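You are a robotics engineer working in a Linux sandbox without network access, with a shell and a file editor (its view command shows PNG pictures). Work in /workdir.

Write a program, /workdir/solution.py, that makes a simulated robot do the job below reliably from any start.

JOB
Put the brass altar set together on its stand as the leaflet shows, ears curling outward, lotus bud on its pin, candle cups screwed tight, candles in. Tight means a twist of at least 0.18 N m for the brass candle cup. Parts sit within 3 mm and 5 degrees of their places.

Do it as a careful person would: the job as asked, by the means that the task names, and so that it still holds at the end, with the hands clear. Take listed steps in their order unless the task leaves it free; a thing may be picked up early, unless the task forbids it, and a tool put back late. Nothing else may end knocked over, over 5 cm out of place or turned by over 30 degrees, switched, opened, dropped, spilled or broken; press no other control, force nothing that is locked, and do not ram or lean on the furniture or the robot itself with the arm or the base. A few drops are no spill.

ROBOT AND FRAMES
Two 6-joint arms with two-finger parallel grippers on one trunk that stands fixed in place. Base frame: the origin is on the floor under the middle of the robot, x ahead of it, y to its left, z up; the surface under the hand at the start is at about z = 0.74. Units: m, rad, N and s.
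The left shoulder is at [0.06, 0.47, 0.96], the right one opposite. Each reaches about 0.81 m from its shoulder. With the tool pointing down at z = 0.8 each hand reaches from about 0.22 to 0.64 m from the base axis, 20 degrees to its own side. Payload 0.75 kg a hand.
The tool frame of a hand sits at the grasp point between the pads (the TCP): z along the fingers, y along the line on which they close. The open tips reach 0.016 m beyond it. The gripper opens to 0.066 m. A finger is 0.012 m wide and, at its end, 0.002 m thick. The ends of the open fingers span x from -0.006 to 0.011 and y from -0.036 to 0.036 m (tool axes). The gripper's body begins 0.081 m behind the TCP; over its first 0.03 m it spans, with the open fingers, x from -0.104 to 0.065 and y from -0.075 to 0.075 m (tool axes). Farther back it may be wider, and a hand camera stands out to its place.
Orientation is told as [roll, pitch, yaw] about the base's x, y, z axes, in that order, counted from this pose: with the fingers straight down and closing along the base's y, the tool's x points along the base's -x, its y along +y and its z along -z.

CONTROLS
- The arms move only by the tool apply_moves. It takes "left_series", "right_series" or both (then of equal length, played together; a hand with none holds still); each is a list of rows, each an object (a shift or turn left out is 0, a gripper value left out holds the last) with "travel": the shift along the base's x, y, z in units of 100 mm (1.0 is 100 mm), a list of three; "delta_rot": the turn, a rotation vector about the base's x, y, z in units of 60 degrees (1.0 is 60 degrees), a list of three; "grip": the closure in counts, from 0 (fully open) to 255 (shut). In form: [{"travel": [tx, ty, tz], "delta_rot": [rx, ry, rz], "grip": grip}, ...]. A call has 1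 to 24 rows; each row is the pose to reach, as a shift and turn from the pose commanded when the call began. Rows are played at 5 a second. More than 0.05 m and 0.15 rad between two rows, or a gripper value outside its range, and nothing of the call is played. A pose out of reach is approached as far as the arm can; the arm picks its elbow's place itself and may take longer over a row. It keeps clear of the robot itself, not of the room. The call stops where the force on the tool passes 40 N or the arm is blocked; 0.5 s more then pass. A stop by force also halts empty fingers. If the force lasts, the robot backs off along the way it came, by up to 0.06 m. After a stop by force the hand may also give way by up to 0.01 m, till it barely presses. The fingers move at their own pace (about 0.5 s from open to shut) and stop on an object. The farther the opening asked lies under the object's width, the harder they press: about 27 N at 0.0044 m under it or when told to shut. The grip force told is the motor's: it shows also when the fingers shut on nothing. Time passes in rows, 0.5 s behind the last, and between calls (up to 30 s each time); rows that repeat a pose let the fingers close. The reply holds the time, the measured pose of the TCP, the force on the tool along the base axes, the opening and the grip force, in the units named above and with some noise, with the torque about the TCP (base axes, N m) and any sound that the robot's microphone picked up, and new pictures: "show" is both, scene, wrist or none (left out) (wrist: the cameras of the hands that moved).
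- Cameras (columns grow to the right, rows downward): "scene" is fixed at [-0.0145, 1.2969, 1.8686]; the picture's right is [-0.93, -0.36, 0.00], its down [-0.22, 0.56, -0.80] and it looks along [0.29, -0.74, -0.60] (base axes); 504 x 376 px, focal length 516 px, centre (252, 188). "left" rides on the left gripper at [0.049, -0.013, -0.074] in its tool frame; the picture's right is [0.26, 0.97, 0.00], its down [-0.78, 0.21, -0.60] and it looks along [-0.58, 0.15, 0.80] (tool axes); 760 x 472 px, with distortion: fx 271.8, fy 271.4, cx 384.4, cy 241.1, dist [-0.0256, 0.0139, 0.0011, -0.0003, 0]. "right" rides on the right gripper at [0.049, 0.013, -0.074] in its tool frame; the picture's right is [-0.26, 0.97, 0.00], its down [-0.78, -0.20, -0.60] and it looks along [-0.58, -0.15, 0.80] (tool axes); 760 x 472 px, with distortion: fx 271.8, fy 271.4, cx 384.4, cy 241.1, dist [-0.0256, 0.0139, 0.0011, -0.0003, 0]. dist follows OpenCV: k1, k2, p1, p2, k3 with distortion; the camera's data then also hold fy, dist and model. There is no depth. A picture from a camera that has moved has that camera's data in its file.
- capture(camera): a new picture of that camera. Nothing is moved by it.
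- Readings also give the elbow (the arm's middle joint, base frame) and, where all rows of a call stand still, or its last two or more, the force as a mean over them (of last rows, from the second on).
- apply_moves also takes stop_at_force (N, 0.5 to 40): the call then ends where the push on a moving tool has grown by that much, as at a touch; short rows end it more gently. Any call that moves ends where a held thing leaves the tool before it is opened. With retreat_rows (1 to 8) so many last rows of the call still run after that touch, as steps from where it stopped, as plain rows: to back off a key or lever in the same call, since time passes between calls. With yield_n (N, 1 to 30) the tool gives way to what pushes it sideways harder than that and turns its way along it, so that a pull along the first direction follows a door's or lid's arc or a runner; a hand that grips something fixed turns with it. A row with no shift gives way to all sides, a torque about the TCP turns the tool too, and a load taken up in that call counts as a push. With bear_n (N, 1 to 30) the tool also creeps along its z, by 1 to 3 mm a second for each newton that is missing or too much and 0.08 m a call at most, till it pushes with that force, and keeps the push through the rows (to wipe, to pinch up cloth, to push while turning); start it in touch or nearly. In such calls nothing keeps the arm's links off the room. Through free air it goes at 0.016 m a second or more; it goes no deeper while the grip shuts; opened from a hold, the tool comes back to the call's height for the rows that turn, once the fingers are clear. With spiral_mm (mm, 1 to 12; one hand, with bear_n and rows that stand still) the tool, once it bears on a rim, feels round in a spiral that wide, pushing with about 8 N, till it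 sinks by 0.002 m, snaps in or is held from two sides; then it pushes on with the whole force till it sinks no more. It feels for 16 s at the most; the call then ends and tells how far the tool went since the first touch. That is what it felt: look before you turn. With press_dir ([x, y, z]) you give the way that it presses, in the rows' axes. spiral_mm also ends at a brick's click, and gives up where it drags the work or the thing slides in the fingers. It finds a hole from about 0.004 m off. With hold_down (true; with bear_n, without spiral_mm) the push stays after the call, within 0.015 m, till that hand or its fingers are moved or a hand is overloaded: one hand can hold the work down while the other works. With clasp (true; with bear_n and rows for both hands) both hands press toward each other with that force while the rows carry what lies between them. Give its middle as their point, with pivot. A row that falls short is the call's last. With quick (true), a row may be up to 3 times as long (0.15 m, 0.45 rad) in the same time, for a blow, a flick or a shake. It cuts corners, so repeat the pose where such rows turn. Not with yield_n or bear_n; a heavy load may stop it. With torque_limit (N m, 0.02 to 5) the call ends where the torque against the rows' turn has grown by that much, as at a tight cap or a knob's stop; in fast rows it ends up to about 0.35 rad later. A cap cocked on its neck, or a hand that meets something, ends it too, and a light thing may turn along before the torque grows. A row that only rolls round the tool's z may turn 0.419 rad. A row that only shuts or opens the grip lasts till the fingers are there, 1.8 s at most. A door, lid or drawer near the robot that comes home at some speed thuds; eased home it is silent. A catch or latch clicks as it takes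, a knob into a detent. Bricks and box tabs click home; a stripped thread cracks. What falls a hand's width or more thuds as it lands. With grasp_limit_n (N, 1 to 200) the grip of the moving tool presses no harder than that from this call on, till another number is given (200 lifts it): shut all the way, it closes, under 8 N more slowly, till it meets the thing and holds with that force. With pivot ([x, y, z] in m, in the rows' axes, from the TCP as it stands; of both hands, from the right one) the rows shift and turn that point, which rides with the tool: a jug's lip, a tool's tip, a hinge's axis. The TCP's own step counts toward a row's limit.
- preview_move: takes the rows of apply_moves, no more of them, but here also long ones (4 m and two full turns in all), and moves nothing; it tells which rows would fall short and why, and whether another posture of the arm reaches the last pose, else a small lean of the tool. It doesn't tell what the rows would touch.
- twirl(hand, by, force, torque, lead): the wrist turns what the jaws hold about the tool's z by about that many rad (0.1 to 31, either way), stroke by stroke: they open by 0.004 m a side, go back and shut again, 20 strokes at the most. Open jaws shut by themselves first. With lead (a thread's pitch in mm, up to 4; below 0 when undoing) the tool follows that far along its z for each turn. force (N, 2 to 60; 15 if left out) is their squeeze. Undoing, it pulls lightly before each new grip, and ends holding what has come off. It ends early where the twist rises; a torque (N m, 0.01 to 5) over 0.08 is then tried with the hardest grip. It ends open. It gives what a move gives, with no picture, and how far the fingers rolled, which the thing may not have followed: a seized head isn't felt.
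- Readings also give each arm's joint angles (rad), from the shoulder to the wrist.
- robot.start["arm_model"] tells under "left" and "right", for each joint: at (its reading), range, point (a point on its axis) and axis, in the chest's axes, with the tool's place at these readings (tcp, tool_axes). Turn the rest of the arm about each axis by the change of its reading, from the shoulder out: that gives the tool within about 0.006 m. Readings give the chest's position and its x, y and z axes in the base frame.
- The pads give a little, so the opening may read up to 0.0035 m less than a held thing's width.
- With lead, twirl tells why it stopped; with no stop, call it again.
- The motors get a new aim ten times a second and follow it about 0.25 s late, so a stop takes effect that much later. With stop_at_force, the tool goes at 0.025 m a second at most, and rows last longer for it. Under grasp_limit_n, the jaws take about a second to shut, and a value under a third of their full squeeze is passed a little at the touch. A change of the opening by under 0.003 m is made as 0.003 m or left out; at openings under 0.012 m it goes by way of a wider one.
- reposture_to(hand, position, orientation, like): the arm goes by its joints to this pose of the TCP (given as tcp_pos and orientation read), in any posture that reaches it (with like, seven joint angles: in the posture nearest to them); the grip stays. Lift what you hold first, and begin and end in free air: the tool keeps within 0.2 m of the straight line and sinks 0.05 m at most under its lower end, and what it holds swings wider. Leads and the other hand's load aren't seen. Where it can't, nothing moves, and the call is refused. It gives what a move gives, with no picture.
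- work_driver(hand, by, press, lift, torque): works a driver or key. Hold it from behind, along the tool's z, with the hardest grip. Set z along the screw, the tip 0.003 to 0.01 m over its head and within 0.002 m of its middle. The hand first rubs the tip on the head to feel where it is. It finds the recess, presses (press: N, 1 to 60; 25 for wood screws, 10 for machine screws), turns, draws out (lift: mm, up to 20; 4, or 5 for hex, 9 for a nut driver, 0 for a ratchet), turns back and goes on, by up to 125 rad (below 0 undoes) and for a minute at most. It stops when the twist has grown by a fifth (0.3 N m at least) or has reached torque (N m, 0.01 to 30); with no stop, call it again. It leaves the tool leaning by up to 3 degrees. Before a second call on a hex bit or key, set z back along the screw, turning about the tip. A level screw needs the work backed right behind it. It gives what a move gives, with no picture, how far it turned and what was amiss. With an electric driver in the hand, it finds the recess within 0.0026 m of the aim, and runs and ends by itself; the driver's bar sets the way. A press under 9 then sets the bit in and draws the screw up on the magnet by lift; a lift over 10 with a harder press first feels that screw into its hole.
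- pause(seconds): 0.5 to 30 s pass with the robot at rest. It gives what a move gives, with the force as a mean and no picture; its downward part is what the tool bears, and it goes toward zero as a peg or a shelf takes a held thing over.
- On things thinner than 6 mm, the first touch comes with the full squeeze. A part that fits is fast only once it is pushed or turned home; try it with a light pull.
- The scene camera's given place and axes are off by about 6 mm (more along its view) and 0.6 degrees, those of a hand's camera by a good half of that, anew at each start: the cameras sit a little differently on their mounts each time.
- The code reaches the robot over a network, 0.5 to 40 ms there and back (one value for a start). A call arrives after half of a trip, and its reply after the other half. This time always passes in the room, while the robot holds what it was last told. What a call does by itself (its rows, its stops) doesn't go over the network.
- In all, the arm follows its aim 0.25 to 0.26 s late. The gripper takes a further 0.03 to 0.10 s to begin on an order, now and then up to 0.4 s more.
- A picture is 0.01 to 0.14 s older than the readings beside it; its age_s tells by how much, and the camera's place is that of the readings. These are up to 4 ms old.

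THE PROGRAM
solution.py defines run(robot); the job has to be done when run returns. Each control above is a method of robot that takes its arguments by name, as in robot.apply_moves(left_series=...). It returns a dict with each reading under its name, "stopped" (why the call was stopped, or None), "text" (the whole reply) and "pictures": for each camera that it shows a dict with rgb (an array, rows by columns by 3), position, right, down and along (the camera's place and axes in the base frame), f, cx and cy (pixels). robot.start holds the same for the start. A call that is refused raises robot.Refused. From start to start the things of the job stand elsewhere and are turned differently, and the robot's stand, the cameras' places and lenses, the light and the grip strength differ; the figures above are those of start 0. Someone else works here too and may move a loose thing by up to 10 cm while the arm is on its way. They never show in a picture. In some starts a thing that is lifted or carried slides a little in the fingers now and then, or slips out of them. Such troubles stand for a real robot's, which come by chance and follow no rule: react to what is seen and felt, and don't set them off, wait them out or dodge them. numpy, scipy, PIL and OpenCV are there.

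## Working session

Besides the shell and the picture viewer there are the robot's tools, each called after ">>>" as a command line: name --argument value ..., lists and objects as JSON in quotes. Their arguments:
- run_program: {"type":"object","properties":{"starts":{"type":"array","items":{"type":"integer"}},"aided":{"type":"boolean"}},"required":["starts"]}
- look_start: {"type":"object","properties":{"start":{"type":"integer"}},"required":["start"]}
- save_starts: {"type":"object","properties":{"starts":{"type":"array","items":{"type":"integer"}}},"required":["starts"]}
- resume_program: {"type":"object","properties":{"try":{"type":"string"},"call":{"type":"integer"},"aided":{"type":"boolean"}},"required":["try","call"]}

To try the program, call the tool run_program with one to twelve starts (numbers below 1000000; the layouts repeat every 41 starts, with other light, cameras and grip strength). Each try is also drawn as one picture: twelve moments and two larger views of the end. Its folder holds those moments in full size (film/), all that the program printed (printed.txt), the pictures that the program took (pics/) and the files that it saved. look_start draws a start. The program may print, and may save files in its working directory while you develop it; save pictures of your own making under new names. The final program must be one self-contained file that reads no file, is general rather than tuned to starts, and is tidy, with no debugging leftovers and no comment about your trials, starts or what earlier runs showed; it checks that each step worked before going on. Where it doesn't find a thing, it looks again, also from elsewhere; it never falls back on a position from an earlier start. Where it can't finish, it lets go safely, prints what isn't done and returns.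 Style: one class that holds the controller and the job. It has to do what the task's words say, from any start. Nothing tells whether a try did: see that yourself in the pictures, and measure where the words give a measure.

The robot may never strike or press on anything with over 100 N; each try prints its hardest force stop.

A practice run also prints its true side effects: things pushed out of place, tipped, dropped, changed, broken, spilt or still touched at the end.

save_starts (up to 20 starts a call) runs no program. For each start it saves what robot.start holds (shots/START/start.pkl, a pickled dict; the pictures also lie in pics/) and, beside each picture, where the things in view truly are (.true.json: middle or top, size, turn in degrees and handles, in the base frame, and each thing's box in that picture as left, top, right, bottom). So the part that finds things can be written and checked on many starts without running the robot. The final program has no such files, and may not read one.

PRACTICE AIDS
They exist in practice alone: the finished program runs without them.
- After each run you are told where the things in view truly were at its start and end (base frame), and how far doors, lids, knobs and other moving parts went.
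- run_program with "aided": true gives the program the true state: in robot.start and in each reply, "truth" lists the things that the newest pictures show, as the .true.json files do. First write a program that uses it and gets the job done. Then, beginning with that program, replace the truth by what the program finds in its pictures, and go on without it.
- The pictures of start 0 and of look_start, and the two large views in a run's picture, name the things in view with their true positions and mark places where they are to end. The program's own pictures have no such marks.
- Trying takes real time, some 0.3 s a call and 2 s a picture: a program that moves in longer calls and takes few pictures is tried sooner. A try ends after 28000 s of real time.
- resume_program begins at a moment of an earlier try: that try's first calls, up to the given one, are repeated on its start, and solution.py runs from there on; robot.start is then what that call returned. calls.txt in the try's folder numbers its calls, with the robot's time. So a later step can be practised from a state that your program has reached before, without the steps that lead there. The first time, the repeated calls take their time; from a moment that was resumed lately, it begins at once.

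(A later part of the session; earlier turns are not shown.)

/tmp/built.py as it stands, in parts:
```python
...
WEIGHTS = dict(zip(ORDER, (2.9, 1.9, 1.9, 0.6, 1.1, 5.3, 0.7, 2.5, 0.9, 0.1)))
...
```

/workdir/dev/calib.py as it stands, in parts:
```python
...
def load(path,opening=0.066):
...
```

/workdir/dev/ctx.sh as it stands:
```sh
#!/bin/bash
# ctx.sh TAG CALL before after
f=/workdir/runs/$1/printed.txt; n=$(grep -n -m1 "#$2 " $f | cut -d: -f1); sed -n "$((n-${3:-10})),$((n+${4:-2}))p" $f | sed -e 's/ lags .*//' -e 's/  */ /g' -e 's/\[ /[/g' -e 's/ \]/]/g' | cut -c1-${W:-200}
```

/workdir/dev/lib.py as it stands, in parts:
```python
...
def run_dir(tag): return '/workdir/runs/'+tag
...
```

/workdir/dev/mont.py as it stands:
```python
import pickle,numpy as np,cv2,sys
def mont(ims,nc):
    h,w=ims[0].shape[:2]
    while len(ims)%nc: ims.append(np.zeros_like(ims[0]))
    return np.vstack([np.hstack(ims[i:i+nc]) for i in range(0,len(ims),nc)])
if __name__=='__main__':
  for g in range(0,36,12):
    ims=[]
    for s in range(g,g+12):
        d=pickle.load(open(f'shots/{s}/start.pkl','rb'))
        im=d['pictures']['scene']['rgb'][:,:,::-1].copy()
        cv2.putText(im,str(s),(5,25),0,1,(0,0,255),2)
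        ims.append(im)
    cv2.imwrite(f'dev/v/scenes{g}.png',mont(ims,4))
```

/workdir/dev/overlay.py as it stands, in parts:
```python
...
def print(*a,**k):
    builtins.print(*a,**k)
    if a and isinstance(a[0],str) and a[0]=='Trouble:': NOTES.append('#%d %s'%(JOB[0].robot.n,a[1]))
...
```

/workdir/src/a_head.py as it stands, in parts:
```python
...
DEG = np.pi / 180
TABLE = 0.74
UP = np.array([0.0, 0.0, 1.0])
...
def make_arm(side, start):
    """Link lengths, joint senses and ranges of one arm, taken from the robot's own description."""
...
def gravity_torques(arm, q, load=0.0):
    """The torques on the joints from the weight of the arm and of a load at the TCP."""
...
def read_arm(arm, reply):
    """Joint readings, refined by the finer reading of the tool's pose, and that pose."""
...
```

```bash
cd /workdir/dev; cat > st.py <<'E'
"""st.py TAG...: all stopped calls"""
from lib import *
np.set_printoptions(precision=0)
for tag in sys.argv[1:]:
    L=pickle.load(open(run_dir(tag)+'/log.pkl','rb')); A={s:make_arm(s,L[0][2]) for s in('left','right')}
    for i,(name,kw,o) in enumerate(L):
        if o.get('stopped'):
            s='left' if 'left hand' in o['stopped'] else 'right'; a=A[s]; p=L[i-1][2]
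            print(tag,'#%d'%o['n'],name[:5],o['stopped'][20:70],'dt %.1f'%(o['t']-p['t']),[l for l in o['text'].split('\n') if 'heard' in l])
            print('    q',np.degrees(read_arm(a,p)[0]),'->',np.degrees(np.array(kw['like'])[a.index]*a.sense) if 'like' in kw else '','at',np.degrees(read_arm(a,o)[0]),'tcp',(np.array(p[s+'_tcp_pos'])-TABLE*UP)*1e3,(np.array(o[s+'_tcp_pos'])-TABLE*UP)*1e3,'F',np.array(o[s+'_contact_force']),'op %.0f'%(o[s+'_opening']*1e3))
E
python3 st.py 031_start4 033_start{15,8,10,12,3,22} 2>&1 | sed -e 's/\. / /g' -e 's/\.\]/]/g' -e 's/  */ /g'
```

```text
031_start4 #781 repos the held thing left the tool; the commanded pose dt 2.8 ['heard: thud']
 q [-12 12 119 -6 35 9] -> [-12 -4 90 -4 77 5] at [-12 -3 91 -4 77 5] tcp [445 376 108] [446 375 342] F [ 2 -0 1] op 0
033_start15 #55 repos the held thing left the tool; the commanded pose dt 1.7 []
 q [-10 39 106 54 -29 -34] -> [-10 20 104 88 -23 -72] at [-10 26 105 76 -25 -60] tcp [594 298 61] [599 294 159] F [ 1 -1 1] op 0
033_start8 #56 repos the arm was blocked; the commanded pose is now th dt 1.6 []
 q [-18 52 64 28 35 -46] -> [-18 40 56 20 50 -35] at [-18 50 57 21 50 -36] tcp [688 318 59] [680 322 101] F [ 2 0 -3] op 45
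033_start8 #295 repos : the held thing left the tool; the commanded pose dt 1.5 []
 q [ 27 63 47 50 23 -63] -> [ 27 52 43 34 31 -46] at [ 27 60 46 45 26 -57] tcp [687 -87 89] [689 -85 131] F [0 0 0] op 0
033_start10 #285 repos : the held thing left the tool; the commanded pose dt 2.2 ['heard: thud']
 q [ 51 38 109 71 -36 -35] -> [ 52 18 107 96 -33 -67] at [ 51 20 107 97 -33 -67] tcp [ 471 -135 59] [ 471 -130 190] F [-1 -2 -0] op 0
033_start10 #973 repos the held thing left the tool; the commanded pose dt 0.6 ['heard: thud']
 q [-12 24 88 28 51 -58] -> [-24 32 69 14 53 -27] at [-12 24 87 28 51 -58] tcp [587 431 191] [587 430 192] F [ 1 -0 0] op 0
033_start12 #408 apply ght hand): the held thing left the tool; the comma dt 0.9 []
 q [34 54 57 4 41 -2] -> at [34 54 57 4 41 -2] tcp [597 -99 67] [597 -98 68] F [ 2 1 -0] op 0
033_start3 #324 repos : the force on the tool passed its limit at 44 N ( dt 1.3 []
 q [ 45 33 107 169 22 -169] -> [ 49 33 109 160 11 -154] at [ 45 30 106 158 15 -160] tcp [461 -45 120] [453 -47 123] F [-0 0 1] op 57
033_start3 #327 repos : the force on the tool passed its limit at 59 N ( dt 0.9 []
 q [ 46 30 104 152 8 -155] -> [ 52 36 107 142 -5 -132] at [ 46 30 102 147 5 -151] tcp [455 -47 123] [456 -46 125] F [ 0 1 -1] op 57
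033_start3 #330 repos : the force on the tool passed its limit at 58 N ( dt 0.9 []
 q [ 47 30 100 140 -2 -145] -> [ 53 36 104 134 -13 -124] at [ 48 30 100 130 -4 -136] tcp [454 -46 122] [454 -46 122] F [-0 1 -1] op 57
033_start22 #109 repos : the arm was blocked; the commanded pose is now t dt 1.5 []
 q [ 18 52 64 -36 36 58] -> [ 18 40 56 -28 50 46] at [ 18 51 58 -28 50 46] tcp [ 695 -339 68] [ 686 -343 100] F [-7 -2 -2] op 46
033_start22 #311 repos : the arm was blocked; the commanded pose is now t dt 1.5 []
 q [ 36 66 45 -33 24 38] -> [ 40 50 40 -40 54 52] at [ 38 66 43 -36 38 44] tcp [674 -86 47] [ 658 -103 44] F [-2 -1 -2] op 33
033_start22 #312 repos : the force on the tool passed its limit at 40 N ( dt 1.7 []
 q [ 38 66 43 -36 38 44] -> [ 38 53 35 -28 55 31] at [ 37 65 37 -29 53 32] tcp [ 658 -103 44] [ 646 -118 67] F [ 1 0 -2] op 33
033_start22 #313 repos : the force on the tool passed its limit at 45 N ( dt 1.9 []
 q [ 37 65 37 -29 53 32] -> [ 72 50 42 -29 41 35] at [ 60 64 41 -29 45 35] tcp [ 646 -118 67] [468 91 67] F [-2 -8 -2] op 33
033_start22 #314 repos : the arm was blocked; the commanded pose is now t dt 1.9 []
 q [ 60 64 41 -29 45 35] -> [ 60 56 35 -24 62 25] at [ 60 64 36 -24 62 25] tcp [468 91 67] [450 59 67] F [-2 -3 -1] op 33
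```

```bash
cd /workdir; export W=170; dev/ctx.sh 033_start10 147 9 1 | grep -v swing; grep "PICK bell" runs/033_start10/printed.txt; echo; dev/ctx.sh 033_start10 285 5 0; echo;  dev/ctx.sh 033_start10 973 8 0; echo; grep "PICK neck" runs/033_start12/printed.txt; dev/ctx.sh 033_start12 408 6 0; echo;  grep "PICK vase" runs/033_start8/printed.txt; dev/ctx.sh 033_start8 295 6 0
```

```text
 !! refused it found no way there; nothing moved
 look #147 bell sup 0.69 n134 sur 6.1 step [1.3 -1.1 -2.3 -5.2 -6.6 0.1] | stand 0.40 0.6 | at [583.5 -176.3 182.6] lean 0.3 true [579. -173.] z[176. 214.] tilt 10 yaw 42
Trouble: the bell has slipped
PICK bell right at [ 721.  -402.9] cost 1.2 tilt 37 head 23 -> seat [ 583.5 -176.8]
PICK bell right at [ 626.7 -423.3] cost 1.3 tilt 58 head -16 -> seat [ 583.3 -176.8]
PICK bell left at [344.6  -1.1] cost 1.5 tilt 37 head -22 -> seat [583.8  93.1]
PICK bell right at [ 472.8 -126.6] cost 1.5 tilt 58 head 8 -> seat [ 583.4 -176.7]
PICK bell right at [ 470.4 -125.5] cost 1.5 tilt 58 head 7 -> seat [ 583.6 -176.8]
PICK bell right at [ 468.4 -124.1] cost 1.5 tilt 58 head 9 -> seat [ 583.6 -176.9]

 glide #280 z 21.0 err [0.5 -0.5 0.1 0.6 0.1 0.1] F [-2.1 -2.7 2.4]
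 grip #281 open 44.7 force 26.7
 glide #282 z 38.7 err [-0.5 0.2 -2.6 -0.3 0.3 0.1] F [1.9 3.1 -6.4]
 glide #283 z 65.7 err [-0.9 -1.1 -1.4 -0.1 0.2 -0.1] F [2.7 2.7 -6.5]
 look #284 bell sup 0.58 n140 sur 0.9 step [-0.6 0.4 -0.4 -0. -0.2 -0.1] | stand 0.63 1.5 | at [471.9 -127.8 42.8] lean 0.2 true [468. -126.] z[43. 73.] tilt 0 yaw 80.0 
 !! #285 stopped (right hand): the held thing left the tool; the commanded pose is now the measured one []

 look #965 cup sup 0.54 n187 sur 0.9 step [0.4 0.7 -0.1 0.2 -0.3 0.7] | stand | at [592. 427.9 -0.] lean 0.1 true [586. 428.] z[0. 34.] tilt 0 yaw 66.0 
 glide #966 z 28.4 err [0.1 0.8 -1. 0. -0. -0.1] F [-4. 0.7 1.5]
 glide #967 z 22.0 err [-0.4 0.9 0. 0.1 0. -0.1] F [-3.9 1.5 1.7]
 grip #968 open 26.3 force 26.6
 glide #969 z 39.7 err [-0.6 0.4 -2. 0.1 0.3 -0.] F [4.2 -1.4 -4.3]
 glide #970 z 66.7 err [-1.3 -0.2 -1.8 -0.1 0.4 -0.1] F [0.4 -0.4 -4.7]
 look #971 cup sup 0.55 n148 sur 0.7 step [0.1 0.6 0.4 0.2 0. -0.2] | stand | at [590.2 428.7 43.9] lean 0.5 true [584. 428.] z[43. 78.] tilt 1 yaw 66.0 
 swing #972 left q [-12 24 88 28 51 -57] miss [0. 0. 0. -0.8 0.1 0.7]
 !! #973 stopped (left hand): the held thing left the tool; the commanded pose is now the measured one []

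PICK neck right at [601.7 -93.8] cost 1.1 tilt 30 head 37 -> seat [484.7 -26.4]
PICK neck left at [528.3 332.6] cost 1.1 tilt 58 head -37 -> seat [484.4 243.7]
PICK neck right at [ 616.  -136.5] cost 1.1 tilt 30 head 30 -> seat [484.8 -26.2]
PICK neck right at [ 614.8 -137.8] cost 1.2 tilt 30 head 30 -> seat [484.8 -26.2]
 glide #402 z 21.0 err [0.5 -1.3 -0.4 0.1 0. 0.] F [-5.6 -4. 1.2]
 glide #403 z 21.0 err [0.7 -0. 1.7 0.1 0.1 -0.1] F [-3.7 -2.2 0.5]
 glide #404 z 21.0 err [-1.9 0.1 -1.3 -0.3 0.1 -0.1] F [3.6 2. -0.5]
 grip #405 open 22.9 force 32.8
 glide #406 z 37.4 err [-0.6 -1. -2.4 -0.2 0. 0.] F [5.9 4.2 -3.8]
 glide #407 z 64.4 err [0.4 1.5 2.2 0.5 -0.1 -0.] F [3.4 2.9 -2.5]
 !! #408 stopped in row 1 (right hand): the held thing left the tool; the commanded pose is now the measured one []

PICK vase left at [481.6 327.7] cost 0.3 tilt 22 head 23 -> seat [582.5 195.6]
PICK vase right at [697.8 -88. ] cost 6.8 tilt 58 head 45 -> seat [582.7 -74.2]
PICK vase left at [366.4 363.2] cost 2.2 tilt 58 head -68 -> seat [582.4 -74.2]
PICK vase left at [366.6 363.3] cost 2.2 tilt 58 head -67 -> seat [582.5 -74.1]
 glide #289 z 48.0 err [0.3 -1. 0.7 0.1 0. -0.2] F [-5.1 -1.4 2.2]
 glide #290 z 48.0 err [0.2 -0.9 0.7 0. 0. -0.2] F [-5.7 -1.7 1.7]
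 grip #291 open 20.9 force 23.9
 glide #292 z 69.5 err [-1.8 -0.1 -2.6 -0.1 0.6 0.2] F [6.9 3.2 -7.4]
 glide #293 z 96.5 err [-2.2 -0.2 -5.7 -0.1 0.9 0.1] F [4.5 2.4 -5.8]
 look #294 vase sup 0.60 n143 sur 0.7 step [0.8 0.7 0.6 0.5 -1.1 -0.2] | stand 0.54 1.5 | at [695. -88.8 39.9] lean 0.5 true [693. -89.] z[39. 85.] tilt 1 yaw -60.0 
 !! #295 stopped (right hand): the held thing left the tool; the commanded pose is now the measured one []
```

```bash
cd /workdir/dev; cat > t63.py <<'E'
from lib import *
import re
R=[]
for tag in ['031_start4']+['033_start%d'%i for i in(2,3,8,10,12,13,15,22)]:
    L=pickle.load(open(run_dir(tag)+'/log.pkl','rb')); A={s:make_arm(s,L[0][2]) for s in('left','right')}
    kind=None; K={}
    for l in open(run_dir(tag)+'/printed.txt'):
        if l.startswith('PICK'): kind=l.split()[1]
        if l.startswith('STROKE'): kind=None
        m=re.search(r'#(\d+)',l)
        if m: K[int(m[1])]=kind
    for i,(name,kw,o) in enumerate(L):
        if name!='reposture_to': continue
        s=kw['hand']; a=A[s]; p=L[i-1][2]; q0=read_arm(a,p)[0]; q1=read_arm(a,o)[0]; g=np.array(kw['like'])[a.index]*a.sense
        w=WEIGHTS.get(K.get(o['n']),0)*(p[s+'_finger_force']>5)
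        if g[1]<q0[1]-2*DEG:
            t=abs(gravity_torques(a,np.array([q0,q1,g]),w)[:,1]); R.append((t.max(),tag[9:],o['n'],s[0],w,t,np.degrees([q0[1],q1[1],g[1]]).round(1),o['t']-p['t'],(o['stopped'] or '')[20:40]))
R.sort(key=lambda r:-r[0])
for r in R[:22]: print(r[1],r[2],r[3],r[4],r[5].round(1),r[6],'%.1f'%r[7],r[8])
E
python3 t63.py | sed -e 's/  */ /g'; cd ..; W=150 dev/ctx.sh 033_start3 321 17 3 | cut -c1-130; grep PICK runs/033_start3/printed.txt | tail -1
```

```text
8 295 r 1.9 [12.6 12.5 12.4] [63.3 59.7 52. ] 1.5 : the held thing lef
22 311 r 1.9 [12.6 12.5 12. ] [66.2 65.9 50.1] 1.5 : the arm was blocke
22 312 r 1.9 [12.5 12.5 12.2] [65.9 65.1 52.8] 1.7 : the force on the t
22 313 r 1.9 [12.5 12.5 12.2] [65.1 63.7 49.6] 1.9 : the force on the t
22 314 r 1.9 [12.5 12.3 12.2] [63.7 64.3 55.5] 1.9 : the arm was blocke
22 315 r 1.9 [12.3 11.9 11.9] [64.3 64.3 61.8] 1.6 
8 57 l 2.9 [12.3 12.2 12. ] [50.4 46.8 44.3] 1.8 
22 110 r 2.9 [12.3 12.2 12. ] [50.9 46.9 44.3] 1.7 
22 316 r 1.9 [11.9 12.3 12.2] [64.3 53.9 51.3] 1.3 
22 111 r 2.9 [12.2 11.4 11.1] [46.9 35.7 32.7] 1.2 
8 58 l 2.9 [12.2 10.7 10.6] [46.8 31.1 28.5] 1.6 
10 148 r 2.9 [11.8 11.7 11.6] [48.3 45.5 43. ] 1.5 
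10 149 r 2.9 [11.7 11.6 11.6] [45.5 38.3 37.3] 1.8 
4 273 l 1.9 [11.6 11.5 11.4] [52.6 44.5 42.2] 1.5 
8 56 l 1.9 [11.6 11.6 11.3] [52.4 50.4 39.6] 1.6 the arm was blocked
22 109 r 1.9 [11.6 11.6 11.3] [52. 50.9 39.7] 1.5 : the arm was blocke
4 317 r 1.9 [11.6 11.6 11.5] [47.8 42.6 40. ] 1.2 
4 316 r 1.9 [11.3 11.6 11.6] [52.8 47.8 45.2] 1.6 
10 150 r 2.9 [11.6 11.5 11.3] [38.3 35.1 32.3] 1.6 
4 223 r 1.9 [11.6 11.4 11.3] [51.2 41.8 39.3] 1.4 
3 166 l 1.9 [11.5 11.4 11.2] [50.4 43.3 40.7] 1.7 
10 55 r 0.9 [11.5 11.4 11.3] [57.8 50.7 48. ] 1.4 

















#321 row 1 steps farther than a row can; nothing moved; #324 the right arm has met something; #327 the right arm has met something
VERDICT 16 seen, worst 1.4 mm 0 deg, twists [] BAD(11) neck off 208.1 tilt 0 yaw 0; candle off 246.2 tilt 0 yaw 0; ear off 300.7 t
PICK pan left at [573.9 304.3] cost 0.1 tilt 22 head -23 -> seat [484.1 186.9]
```

```bash
cd /workdir; grep PICK runs/033_start3/printed.txt | tail -2 | head -1; awk '/PICK pan right/{f=1} f' runs/033_start3/printed.txt | grep swing | head -9 | tail -5 | cut -c1-70; W=120 dev/ctx.sh 033_start3 320 5 7; echo; grep "PICK ear" runs/033_start2/printed.txt; grep -n "look" runs/033_start2/printed.txt | awk -F'#' '{split($2,a," "); if (a[1]>725 && a[1]<770) print}' | sed -e 's/  */ /g' -e 's/step.*| at/at/' | cut -c1-150
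```

```text
PICK pan right at [ 679.4 -318.6] cost 0.0 tilt 30 head 16 -> seat [480.7 -80.9]
    swing #322 right q [  45   33  107  169   22 -169] miss [-0.2 -0. 
    swing #326 right q [  48   33  106  151    5 -146] miss [ 2.6  3.2
    swing #329 right q [  49   33  103  141   -4 -138] miss [ 1.5  2.8
    swing #332 right q [  55   36   85  116  -19 -123] miss [ 0.8 -0.5
    swing #333 right q [  61   41   70  101  -33 -111] miss [-0.8 -0.4
 glide #315 z 126.7 err [-8.8 21.8 -2.6 1.4 -1.1 8.9] F [-0.8 0.8 4.2]
 glide #316 z 123.7 err [-8.2 19.6 2. 1.6 -1.4 8.8] F [4.8 7.2 0.]
 glide #317 z 120.7 err [-6.8 18. 6. 1.8 -1.9 8.7] F [6.1 7.7 -0.4]
 glide #318 z 117.7 err [-7. 19. 5.4 1.6 -1.9 8.8] F [2.6 4.9 5.1]
 glide #319 z 114.7 err [-6.9 18.9 8.3 1.9 -2.2 8.8] F [6.2 9.1 1.]
 look #320 pan sup 0.71 n111 sur 5.3 step [-5.7 -3.7 12.7 -47.3 48.9 -5.7] | stand 0.65 1.8 | at [470.5 -65.5 119.3] lea
 !! refused row 1 steps farther than a row can; nothing moved
Trouble: row 1 steps farther than a row can; nothing moved
 swing #322 right q [45 33 107 169 22 -169] miss [-0.2 -0. 0.3 0.6 0.6 -0.6]
 !! refused it found no way there; nothing moved
 !! #324 stopped (right hand): the force on the tool passed its limit at 44 N (the readings are from after the stop); th
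Trouble: the right arm has met something
 !! refused it found no way there; nothing moved

PICK ear right at [ 458.7 -267.8] cost 3.0 tilt 15 head -145 -> seat [426.9  53.8]
PICK ear right at [ 249.7 -130.2] cost 3.2 tilt 15 head -139 -> seat [426.7  54.8]
PICK ear right at [ 226.3 -398. ] cost 9.8 tilt 50 head 151 -> relay [ 232.3 -342.3]
PICK ear right at [553.4 -77.4] cost 9.8 tilt 45 head 78 -> relay [ 232.4 -341.8]
PICK ear right at [303.9 -74. ] cost 11.0 tilt 45 head 77 -> relay [ 231.8 -340.5]
PICK ear right at [555.3 -76.7] cost 9.8 tilt 45 head 77 -> relay [ 232.2 -338.6]
PICK ear right at [555.3 -77.3] cost 9.9 tilt 45 head 77 -> relay [ 231.8 -336.6]
711: look #726 ear sup 0.66 n158 sur 0.7 at [ 458.3 -266.2 8. ] lean 90.0 true [ 478. -248.] z[ 0. 16.] tilt 90 yaw 104.0 
717: look #732 ear sup 0.72 n95 sur 0.8 at [ 457.9 -265.8 53.5] lean 89.7 true [ 478. -248.] z[45. 62.] tilt 90 yaw 104.0 
722: look #737 ear sup 0.69 n97 sur 0.7 at [429.5 50.1 125.9] lean 0.9 true [436. 67.] z[110. 170.] tilt 2 yaw 90.0 
724: look #739 ear sup 0.70 n94 sur 0.3 at [429.5 50.2 114.8] lean 1.0 true [436. 67.] z[ 99. 159.] tilt 2 yaw 90.0 bad vase:0.29
732: look #747 ear sup 0.65 n86 sur 0.3 at [427.9 56.3 105.8] lean 1.1 true [433. 73.] z[ 91. 151.] tilt 2 yaw 90.0 bad vase:0.32
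734: look #749 ear sup 0.67 n95 sur 0.3 at [427.2 53.8 115.3] lean 0.3 true [433. 70.] z[ 99. 159.] tilt 2 yaw 89.0 bad vase:0.27
741: look #756 ear sup 0.66 n86 sur 0.3 at [427.7 58.8 105.8] lean 0.8 true [433. 75.] z[ 90. 150.] tilt 2 yaw 90.0 bad pot:0.37 vase:0.27
743: look #758 ear sup 0.67 n100 sur 0.6 at [424.8 56.9 116.5] lean 0.6 true [430. 73.] z[101. 161.] tilt 1 yaw 94.0 bad vase:0.30
751: look #766 ear sup 0.69 n94 sur 0.3 at [428.5 56.2 106.6] lean 0.9 true [433. 72.] z[ 91. 151.] tilt 2 yaw 93.0 bad vase:0.25
753: look #768 ear sup 0.69 n97 sur 0.2 at [429.6 54.7 128.3] lean 1.1 true [436. 70.] z[113. 173.] tilt 1 yaw 85.0 
```

```bash
cd /workdir; W=110 dev/ctx.sh 033_start2 747 14 8 | grep -v look; echo;  W=110 dev/ctx.sh 033_start3 312 14 0| grep -v look
```

```text
 swing #733 right q [29 35 50 -4 105 -4] miss [0. 0.1 -0.1 -0. -0.1 0.3]
 swing #734 right q [52 47 48 -43 89 39] miss [-0.1 -0.2 0.4 -0.1 0.1 -0.1]
 swing #735 right q [75 60 47 -81 73 82] miss [-0.2 -0.2 0.9 0.2 -0.6 -0.1]
 swing #736 right q [75 64 47 -82 72 87] miss [0.2 0.4 -1. 0.1 0.2 -0.2]
 glide #738 z 137.6 err [2.3 -3.5 -1.7 -1. 0.1 -0.2] F [-2.2 -7.4 0.2]
 glide #740 z 130.7 err [1. -1. -1.7 0.2 0.4 -0.4] F [-1. -4.7 0.2]
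 glide #741 z 130.7 err [0.3 0.5 -0.3 0.1 -0. -0.] F [3.8 9.6 -4.6]
 glide #742 z 127.7 err [-0.5 -0.7 -0. -0.3 -0.8 0.4] F [0.1 0.8 4.4]
 glide #743 z 124.7 err [-0.4 -0.8 3.1 -0.1 -0.6 0.2] F [-0.9 -8. 2.5]
 glide #744 z 121.7 err [0.1 0.2 6. 0.4 -0.6 -0.] F [-1.3 -4.6 4.9]
 glide #745 z 118.7 err [0.6 1.6 8.6 0.4 -0.6 0.1] F [-3. -9.6 7.2]
 glide #746 z 115.7 err [0.5 2.4 11.1 0.3 -0.9 0.2] F [-1. -2. 6.5]
 glide #748 z 137.6 err [0.1 -0.9 -0.8 0.1 0.1 -0.3] F [0. 0.3 -3.9]
 glide #750 z 130.7 err [0. 0.1 0.2 0.1 0. -0.] F [-2.6 -8.6 1.1]
 glide #751 z 127.7 err [0. 0.1 0.8 0.2 -0.1 -0.] F [-1.1 -5.5 0.7]
 glide #752 z 124.7 err [0.3 1.2 3.1 0.1 -0.4 0.1] F [-1.7 -6. 2.9]
 glide #753 z 121.7 err [0.3 1.3 6. 0.4 -0.5 0.] F [-1. -1. 3.9]
 glide #754 z 118.7 err [0.1 1.6 8.9 0.5 -0.7 0.1] F [-2. -3.4 6.9]
 glide #755 z 115.7 err [0. 4.1 11.3 0.5 -1.1 0.4] F [-2.5 -6.9 7.8]

 glide #298 z 189.7 err [0.9 -2.1 -16.6 0.3 -0.1 5.6] F [3.5 2.3 -4.1]
 glide #300 z 180.7 err [-4.3 -0.3 -7.9 0.2 -0.4 6.6] F [1.4 0.8 0.4]
 glide #301 z 180.7 err [-8.5 8. -3.8 1. -0.4 7.7] F [-1.3 -2.4 -0.9]
 glide #302 z 180.7 err [-4.6 10.6 3.2 1.9 -1.2 7.6] F [-0.9 -1.6 -2.5]
 glide #303 z 177.7 err [-4.4 10.9 -2.2 1.3 -1.1 7.7] F [-4.2 -4.3 2.7]
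 glide #304 z 174.7 err [-5.6 12.5 1.1 1.6 -1. 8.] F [-0.2 -1. -1.3]
 glide #305 z 171.7 err [-2.4 11.5 7. 2. -2. 7.5] F [1.5 0.1 -0.7]
 glide #306 z 168.7 err [-6. 16.9 3.1 1.5 -1.9 8.5] F [0. 1.5 7.3]
 glide #307 z 165.7 err [-7.6 15.9 6.6 1.9 -2. 8.4] F [4.4 5.9 2.2]
 glide #308 z 162.7 err [-5.8 18.7 2.7 1.7 -1.6 8.4] F [-1.9 0.9 4.7]
 glide #309 z 154.7 err [-8.6 16.9 -2. 1.3 -1.7 8.4] F [2.4 4.5 0.6]
 glide #310 z 146.7 err [-9.5 16.9 5.1 1.6 -1.8 8.6] F [6.7 8.8 -0.1]
 glide #311 z 138.7 err [-9.5 18.9 -5.7 1.2 -0.9 8.5] F [-1.7 -0.8 1.]
 glide #312 z 135.7 err [-7.6 16.1 -0.9 1.5 -1.3 8.3] F [8.5 8.5 -3.6]
```

```bash
cd /workdir; W=90 dev/ctx.sh 033_start3 297 9 0 | grep -v look; grep "PICK pan right" runs/033_start3/printed.txt;  grep  "look" runs/033_start2/printed.txt | awk -F'#' '{split($2,a," "); if (a[1]>890 && a[1]<990) print}' | sed -e 's/  */ /g' -e 's/step.*| at/at/' -e 's/ n[0-9]* / /' | cut -c1-130 | awk 'NR>3'
```

```text
 glide #288 z 182.7 err [0.5 -0.9 -1.8 -1.4 0.8 0.1] F [-0.5 -0.5 0.1]
 glide #289 z 182.7 err [-1.1 -1.4 -1.7 -1. 0.8 0.1] F [4.3 2.2 -3.5]
 glide #290 z 182.7 err [-1.7 -1.4 -2.1 -0.8 0.6 0.1] F [-1.9 -2.4 3.1]
 glide #291 z 179.7 err [-1.4 -1. 0.9 -0.5 0.5 0.1] F [-4.3 -4.6 5.2]
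 glide #292 z 176.7 err [-1.6 -0.2 2.8 -0.5 0.4 0.2] F [-3.6 -3.4 5.5]
 glide #293 z 173.7 err [-1. 0.2 5.5 -0.3 -0. 0.4] F [-3.8 -2.2 7.4]
 glide #294 z 170.7 err [-1.6 -0.6 1.6 -0.5 0.2 0.3] F [-2.4 -1.3 4.6]
 glide #295 z 162.7 err [-0.6 -0. 8.4 -0.2 -0.5 0.5] F [-10.4 -8.8 13.7]
 glide #296 z 154.7 err [0.6 1. 13.4 0.9 -0.9 0.1] F [-9.1 -7.1 14.5]
PICK pan right at [ 679.4 -318.6] cost 0.0 tilt 30 head 16 -> seat [480.7 -80.9]
 look #907 ear sup 0.70 sur 0.2 at [426.7 53.1 111.9] lean 0.9 true [432. 69.] z[ 96. 156.] tilt 2 yaw 89.0 bad vase:0.32
 look #916 ear sup 0.69 sur 0.3 at [428. 58.4 106.3] lean 1.0 true [433. 74.] z[ 91. 151.] tilt 2 yaw 89.0 bad pot:0.51 vase:0.28
 look #918 ear sup 0.71 sur 0.2 at [426.1 54.8 115.4] lean 0.7 true [431. 71.] z[100. 160.] tilt 2 yaw 93.0 bad vase:0.26
 look #926 ear sup 0.69 sur 0.1 at [428.1 57.4 105.9] lean 1.4 true [432. 74.] z[ 91. 151.] tilt 3 yaw 93.0 bad vase:0.29
 look #928 ear sup 0.68 sur 0.4 at [428.9 59.1 151. ] lean 3.2 true [435. 74.] z[136. 197.] tilt 3 yaw 84.0 bad cup:0.32
 look #933 ear sup 0.69 sur 0.2 at [428.4 60.7 151.8] lean 4.4 true [435. 75.] z[137. 198.] tilt 4 yaw 84.0 bad cup:0.33
 look #935 ear sup 0.67 sur 0.2 at [427.6 54. 109.8] lean 0.5 true [433. 70.] z[ 94. 154.] tilt 2 yaw 88.0 bad vase:0.31
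 look #944 ear sup 0.66 sur 0.1 at [428. 57.6 106.1] lean 1.6 true [432. 73.] z[ 90. 151.] tilt 3 yaw 88.0 bad pot:0.50 vase:0.34
 look #946 ear sup 0.71 sur 0.1 at [425.4 51.3 113.1] lean 0.4 true [431. 67.] z[ 97. 157.] tilt 2 yaw 87.0 bad vase:0.28
 look #958 ear sup 0.71 sur 0.1 at [424.9 55.3 91.9] lean 0.9 true [431. 71.] z[ 77. 136.] tilt 0 yaw 87.0 bad vase:0.26
 look #963 ear sup 0.73 sur 0.8 at [425.6 54.9 92. ] lean 2.0 true [431. 72.] z[ 76. 136.] tilt 3 yaw 89.0 
 look #970 ear sup 0.64 sur 0.8 at [ 226.3 -398.5 20. ] lean 1.2 true [ 236. -411.] z[ 4. 64.] tilt 3 yaw -95.0 
 look #972 ear sup 0.62 sur 0.9 at [ 226.4 -398.2 20.1] lean 1.3 true [ 236. -411.] z[ 4. 64.] tilt 3 yaw -95.0 
 look #978 ear sup 0.70 sur 2.7 at [ 226.8 -398.9 64.4] lean 1.8 true [ 236. -411.] z[ 49. 108.] tilt 1 yaw -96.0 
 look #980 ear sup 0.71 sur 0.6 at [ 231.9 -341.3 55.2] lean 0.4 true [ 240. -354.] z[39. 99.] tilt 1 yaw -95.0 
 look #982 ear sup 0.68 sur 0.4 at [ 232.5 -341.6 44.6] lean 0.3 true [ 241. -355.] z[28. 88.] tilt 1 yaw -95.0 
 look #987 ear sup 0.66 sur 0.3 at [ 232.4 -342.1 36. ] lean 0.7 true [ 241. -355.] z[19. 79.] tilt 2 yaw -95.0 
 look #989 ear sup 0.67 sur 0.2 at [ 233.5 -342.9 44.8] lean 0.2 true [ 242. -356.] z[28. 88.] tilt 2 yaw -95.0 
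```

```bash
cd /workdir; grep -h "look #2[89][0-9] " runs/033_start3/printed.txt | sed -e 's/  */ /g' | cut -c1-190; cat > dev/stat.py <<'E'
"""stat.py RUN: looks per pick"""
import sys,glob,re
for f in sorted(glob.glob('/workdir/runs/%s_*/printed.txt'%sys.argv[1])):
    out=[]; cur=None
    for l in open(f):
        if l.startswith('PICK'): w=l.split(); cur=[w[1][:3],re.search(r'tilt (\d+)',l)[1],0]; out.append(cur)
        elif l.startswith(('CK','Trouble')): cur=None
        elif cur and ' look ' in l: cur[2]+=1
    print(f.split('/')[-2],len(out),' '.join('%s%s:%d'%tuple(c) for c in out if c[2]>7))
E
python3 dev/stat.py 033;  W=200 dev/ctx.sh 033_start10 351 6 0 | grep -v glide; W=200 dev/ctx.sh 033_start10 78 0 0;  W=200 dev/ctx.sh 033_start12 169 0 0;  W=200 dev/ctx.sh 033_start13 809 2 0; W=200 dev/ctx.sh 033_start10 147 12 0 | grep -v refused | cut -c1-60
```

```text
 look #285 pan sup 0.56 n224 sur 2.5 step [-0.4 -0.4 0.3 -0.5 1. 0.1] | stand 0.71 2.7 | at [479.5 -76.9 161.2] lean 0.2 true [482. -68.] z[161. 176.] tilt 1 yaw -143.0 
 look #287 pan sup 0.55 n211 sur 0.9 step [-0.4 -0.5 0.1 -0.5 0.7 -0.1] | stand 0.70 1.6 | at [482.3 -81.9 173.1] lean 1.3 true [486. -73.] z[171. 188.] tilt 1 yaw -140.0 
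 look #297 pan sup 0.12 n250 sur 1.8 step [ 0. 0. -0.4 0.5 -0.3 -0.1] | stand 0.73 1.4 | at [481.3 -79.9 147.8] lean 1.2 true [481. -75.] z[144. 175.] tilt 15 yaw -141.0 
 look #299 pan sup 0.53 n116 sur 4.8 step [-1.2 -1.1 2.4 -4.3 4.4 -0.2] | stand 0.70 4.9 | at [478.6 -82.2 155.3] lean 5.8 true [480. -75.] z[154. 174.] tilt 4 yaw -143.0 
033_start10 15 pan30:19
033_start12 11 
033_start13 19 pan22:13 ear15:17 ear1:17
033_start15 2 
033_start2 18 vas12:9 ear15:20 ear15:17 ear50:20 ear45:20 ear45:20 ear45:20 ear45:20
033_start22 6 bel37:9
033_start3 6 pan30:12
033_start8 7 
 look #345 bell sup 0.67 n113 sur 1.2 step [1.2 0.3 -0.3 -0. -0.1 0.6] | stand 0.63 1.3 | at [471.4 -125.2 -0.] lean 0.0 true [466. -124.] z[0. 30.] tilt 0 yaw 81.0 
 look #347 bell sup 0.70 n103 sur 1.1 step [0.4 -0.2 -0.2 -0.1 -0.3 1.6] | stand 0.54 1.1 | at [471.8 -125.3 -0.] lean 0.0 true [466. -124.] z[0. 30.] tilt 0 yaw 81.0 
 grip #351 open 17.7 force 26.7
 look #78 bell sup 0.00 n159 sur 0.0 step [0. 0. 0. 0. -0. 0.] | stand | at [721. -402.9 -0.] lean 0.0 true [623. -422.] z[0. 30.] tilt 0 yaw 64.0 
 look #169 vase sup 0.07 n164 sur 1.1 step [-0.6 1.5 0.2 -0. -0.1 0.1] | stand 0.67 1.4 | at [491.8 -117.9 0.] lean 0.0 true [422. -144.] z[0. 45.] tilt 0 yaw -29.0 
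 grip #807 open 27.4 force 0.0
 glide #808 z 72.0 err [-2.1 0.7 -2.2 0.1 0.3 -0.] F [7.2 2.3 -2.2]
 look #809 ear sup 0.00 n119 sur 0.0 step [0. -0. 0. 0. -0. -0.] | stand 0.58 0.8 | at [518.1 -337.1 8.] lean 90.0 true [504. -393.] z[0. 16.] tilt 90 yaw 90.0 
 swing #137 right q [15 18 95 102 -16 -82] miss [-0.1 0. -0.
 swing #138 right q [18 21 90 87 -7 -66] miss [-0.1 0. -0.3 
 swing #139 right q [21 23 86 73 2 -51] miss [0. -0.1 -0.1 -
 swing #139 right q [21 23 86 73 2 -51] miss [0. -0.1 -0.1 -
 swing #141 right q [23 26 82 63 11 -39] miss [-0.2 0. -0.1 
 swing #142 right q [26 28 78 46 20 -21] miss [0.2 -0. 0.2 0
 swing #143 right q [29 31 74 30 29 -3] miss [-0. 0. -0. 0.4
 swing #143 right q [29 31 74 30 29 -3] miss [-0. 0. -0. 0.4
 swing #144 right q [37 38 61 -13 57 44] miss [0.3 -0.1 0.3 
 swing #145 right q [45 46 48 -56 84 91] miss [-0.1 0. -0.1 
 swing #146 right q [45 48 55 -58 79 99] miss [-0.1 -0.1 0.5
 look #147 bell sup 0.69 n134 sur 6.1 step [1.3 -1.1 -2.3 -5
```

```bash
cd /workdir/dev; cat > t64.py <<'E'
from lib import *
for tag,name,a,b in (('10','bell',(.716,-.402),(.623,-.422)),('12','vase',(.487,-.117),(.422,-.144)),('13','ear',(.54,-.333),(.504,-.393))):
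    L=pickle.load(open(run_dir('033_start'+tag)+'/log.pkl','rb'))
    f=lambda p:[o['n'] for _,_,o in L if any(name in t['name'] and norm(np.array(t['centre'][:2])-p)<.004 for t in o.get('truth',[])) and o['pictures']]
    print(tag,f(a)[-3:],f(b)[:3])
E
python3 t64.py
```

```text
10 [60, 67, 72] [78, 79, 80]
12 [129, 155, 160] [169, 170, 171]
13 [785, 797, 802] [809, 810, 811]
```

```bash
cd /workdir/dev; cat > qs.py <<'E'
"""qs.py TAG side a b [step]"""
from lib import *
np.set_printoptions(precision=0)
tag,s,a,b,*st=sys.argv[1:]
L=pickle.load(open(run_dir(tag)+'/log.pkl','rb')); A=make_arm(s,L[0][2])
for name,kw,o in [x for x in L if int(a)<=x[2]['n']<=int(b)][::int(st[0]) if st else 1]: print(o['n'],name[:3],np.degrees(read_arm(A,o)[0]).round().astype(int).tolist(),'%.1f'%o['t'],'op %.1f'%(o[s+'_opening']*1e3),[l[:90] for l in o['text'].split('\n') if not l.startswith(('left_','right_','t:','chest','picture')) and l][:2])
E
python3 qs.py 033_start3 right 282 320 3
```

```text
282 app [44, 23, 102, -7, 0, 5] 298.8 op 57.0 ["right joints allow a turn about the tool's z of: [6.109, -5.934]"]
285 app [45, 23, 102, -6, -1, 3] 302.4 op 57.0 ["right joints allow a turn about the tool's z of: [4.887, -2.094]"]
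288 app [43, 23, 102, 62, 3, -68] 306.1 op 57.0 ["right joints allow a turn about the tool's z of: [5.061, -1.745]"]
291 app [43, 23, 103, 87, 2, -93] 308.4 op 57.0 ["right joints allow a turn about the tool's z of: [5.411, -1.571]"]
294 app [43, 24, 104, 111, 3, -117] 310.8 op 57.0 ["right joints allow a turn about the tool's z of: [5.585, -1.047]"]
297 app [43, 25, 104, 142, 5, -148] 313.3 op 56.8 ["right joints allow a turn about the tool's z of: [5.76, -0.524]"]
300 app [44, 24, 108, 169, 12, -174] 317.3 op 56.8 ["right joints allow a turn about the tool's z of: [6.109, 0.0]"]
303 app [44, 25, 107, 167, 13, -172] 320.2 op 56.8 ["right joints allow a turn about the tool's z of: [6.109, 0.0]"]
306 app [45, 26, 106, 167, 15, -173] 323.0 op 57.1 ["right joints allow a turn about the tool's z of: [6.109, 0.0]"]
309 app [45, 28, 107, 170, 17, -175] 326.4 op 57.5 ["right joints allow a turn about the tool's z of: [6.109, 0.0]"]
312 app [45, 30, 107, 170, 20, -175] 329.8 op 57.0 ["right joints allow a turn about the tool's z of: [6.109, 0.0]"]
315 app [45, 32, 106, 170, 20, -175] 332.8 op 56.9 ["right joints allow a turn about the tool's z of: [6.109, 0.0]"]
318 app [45, 32, 107, 170, 22, -176] 336.2 op 56.9 ["right joints allow a turn about the tool's z of: [6.109, 0.0]"]
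```

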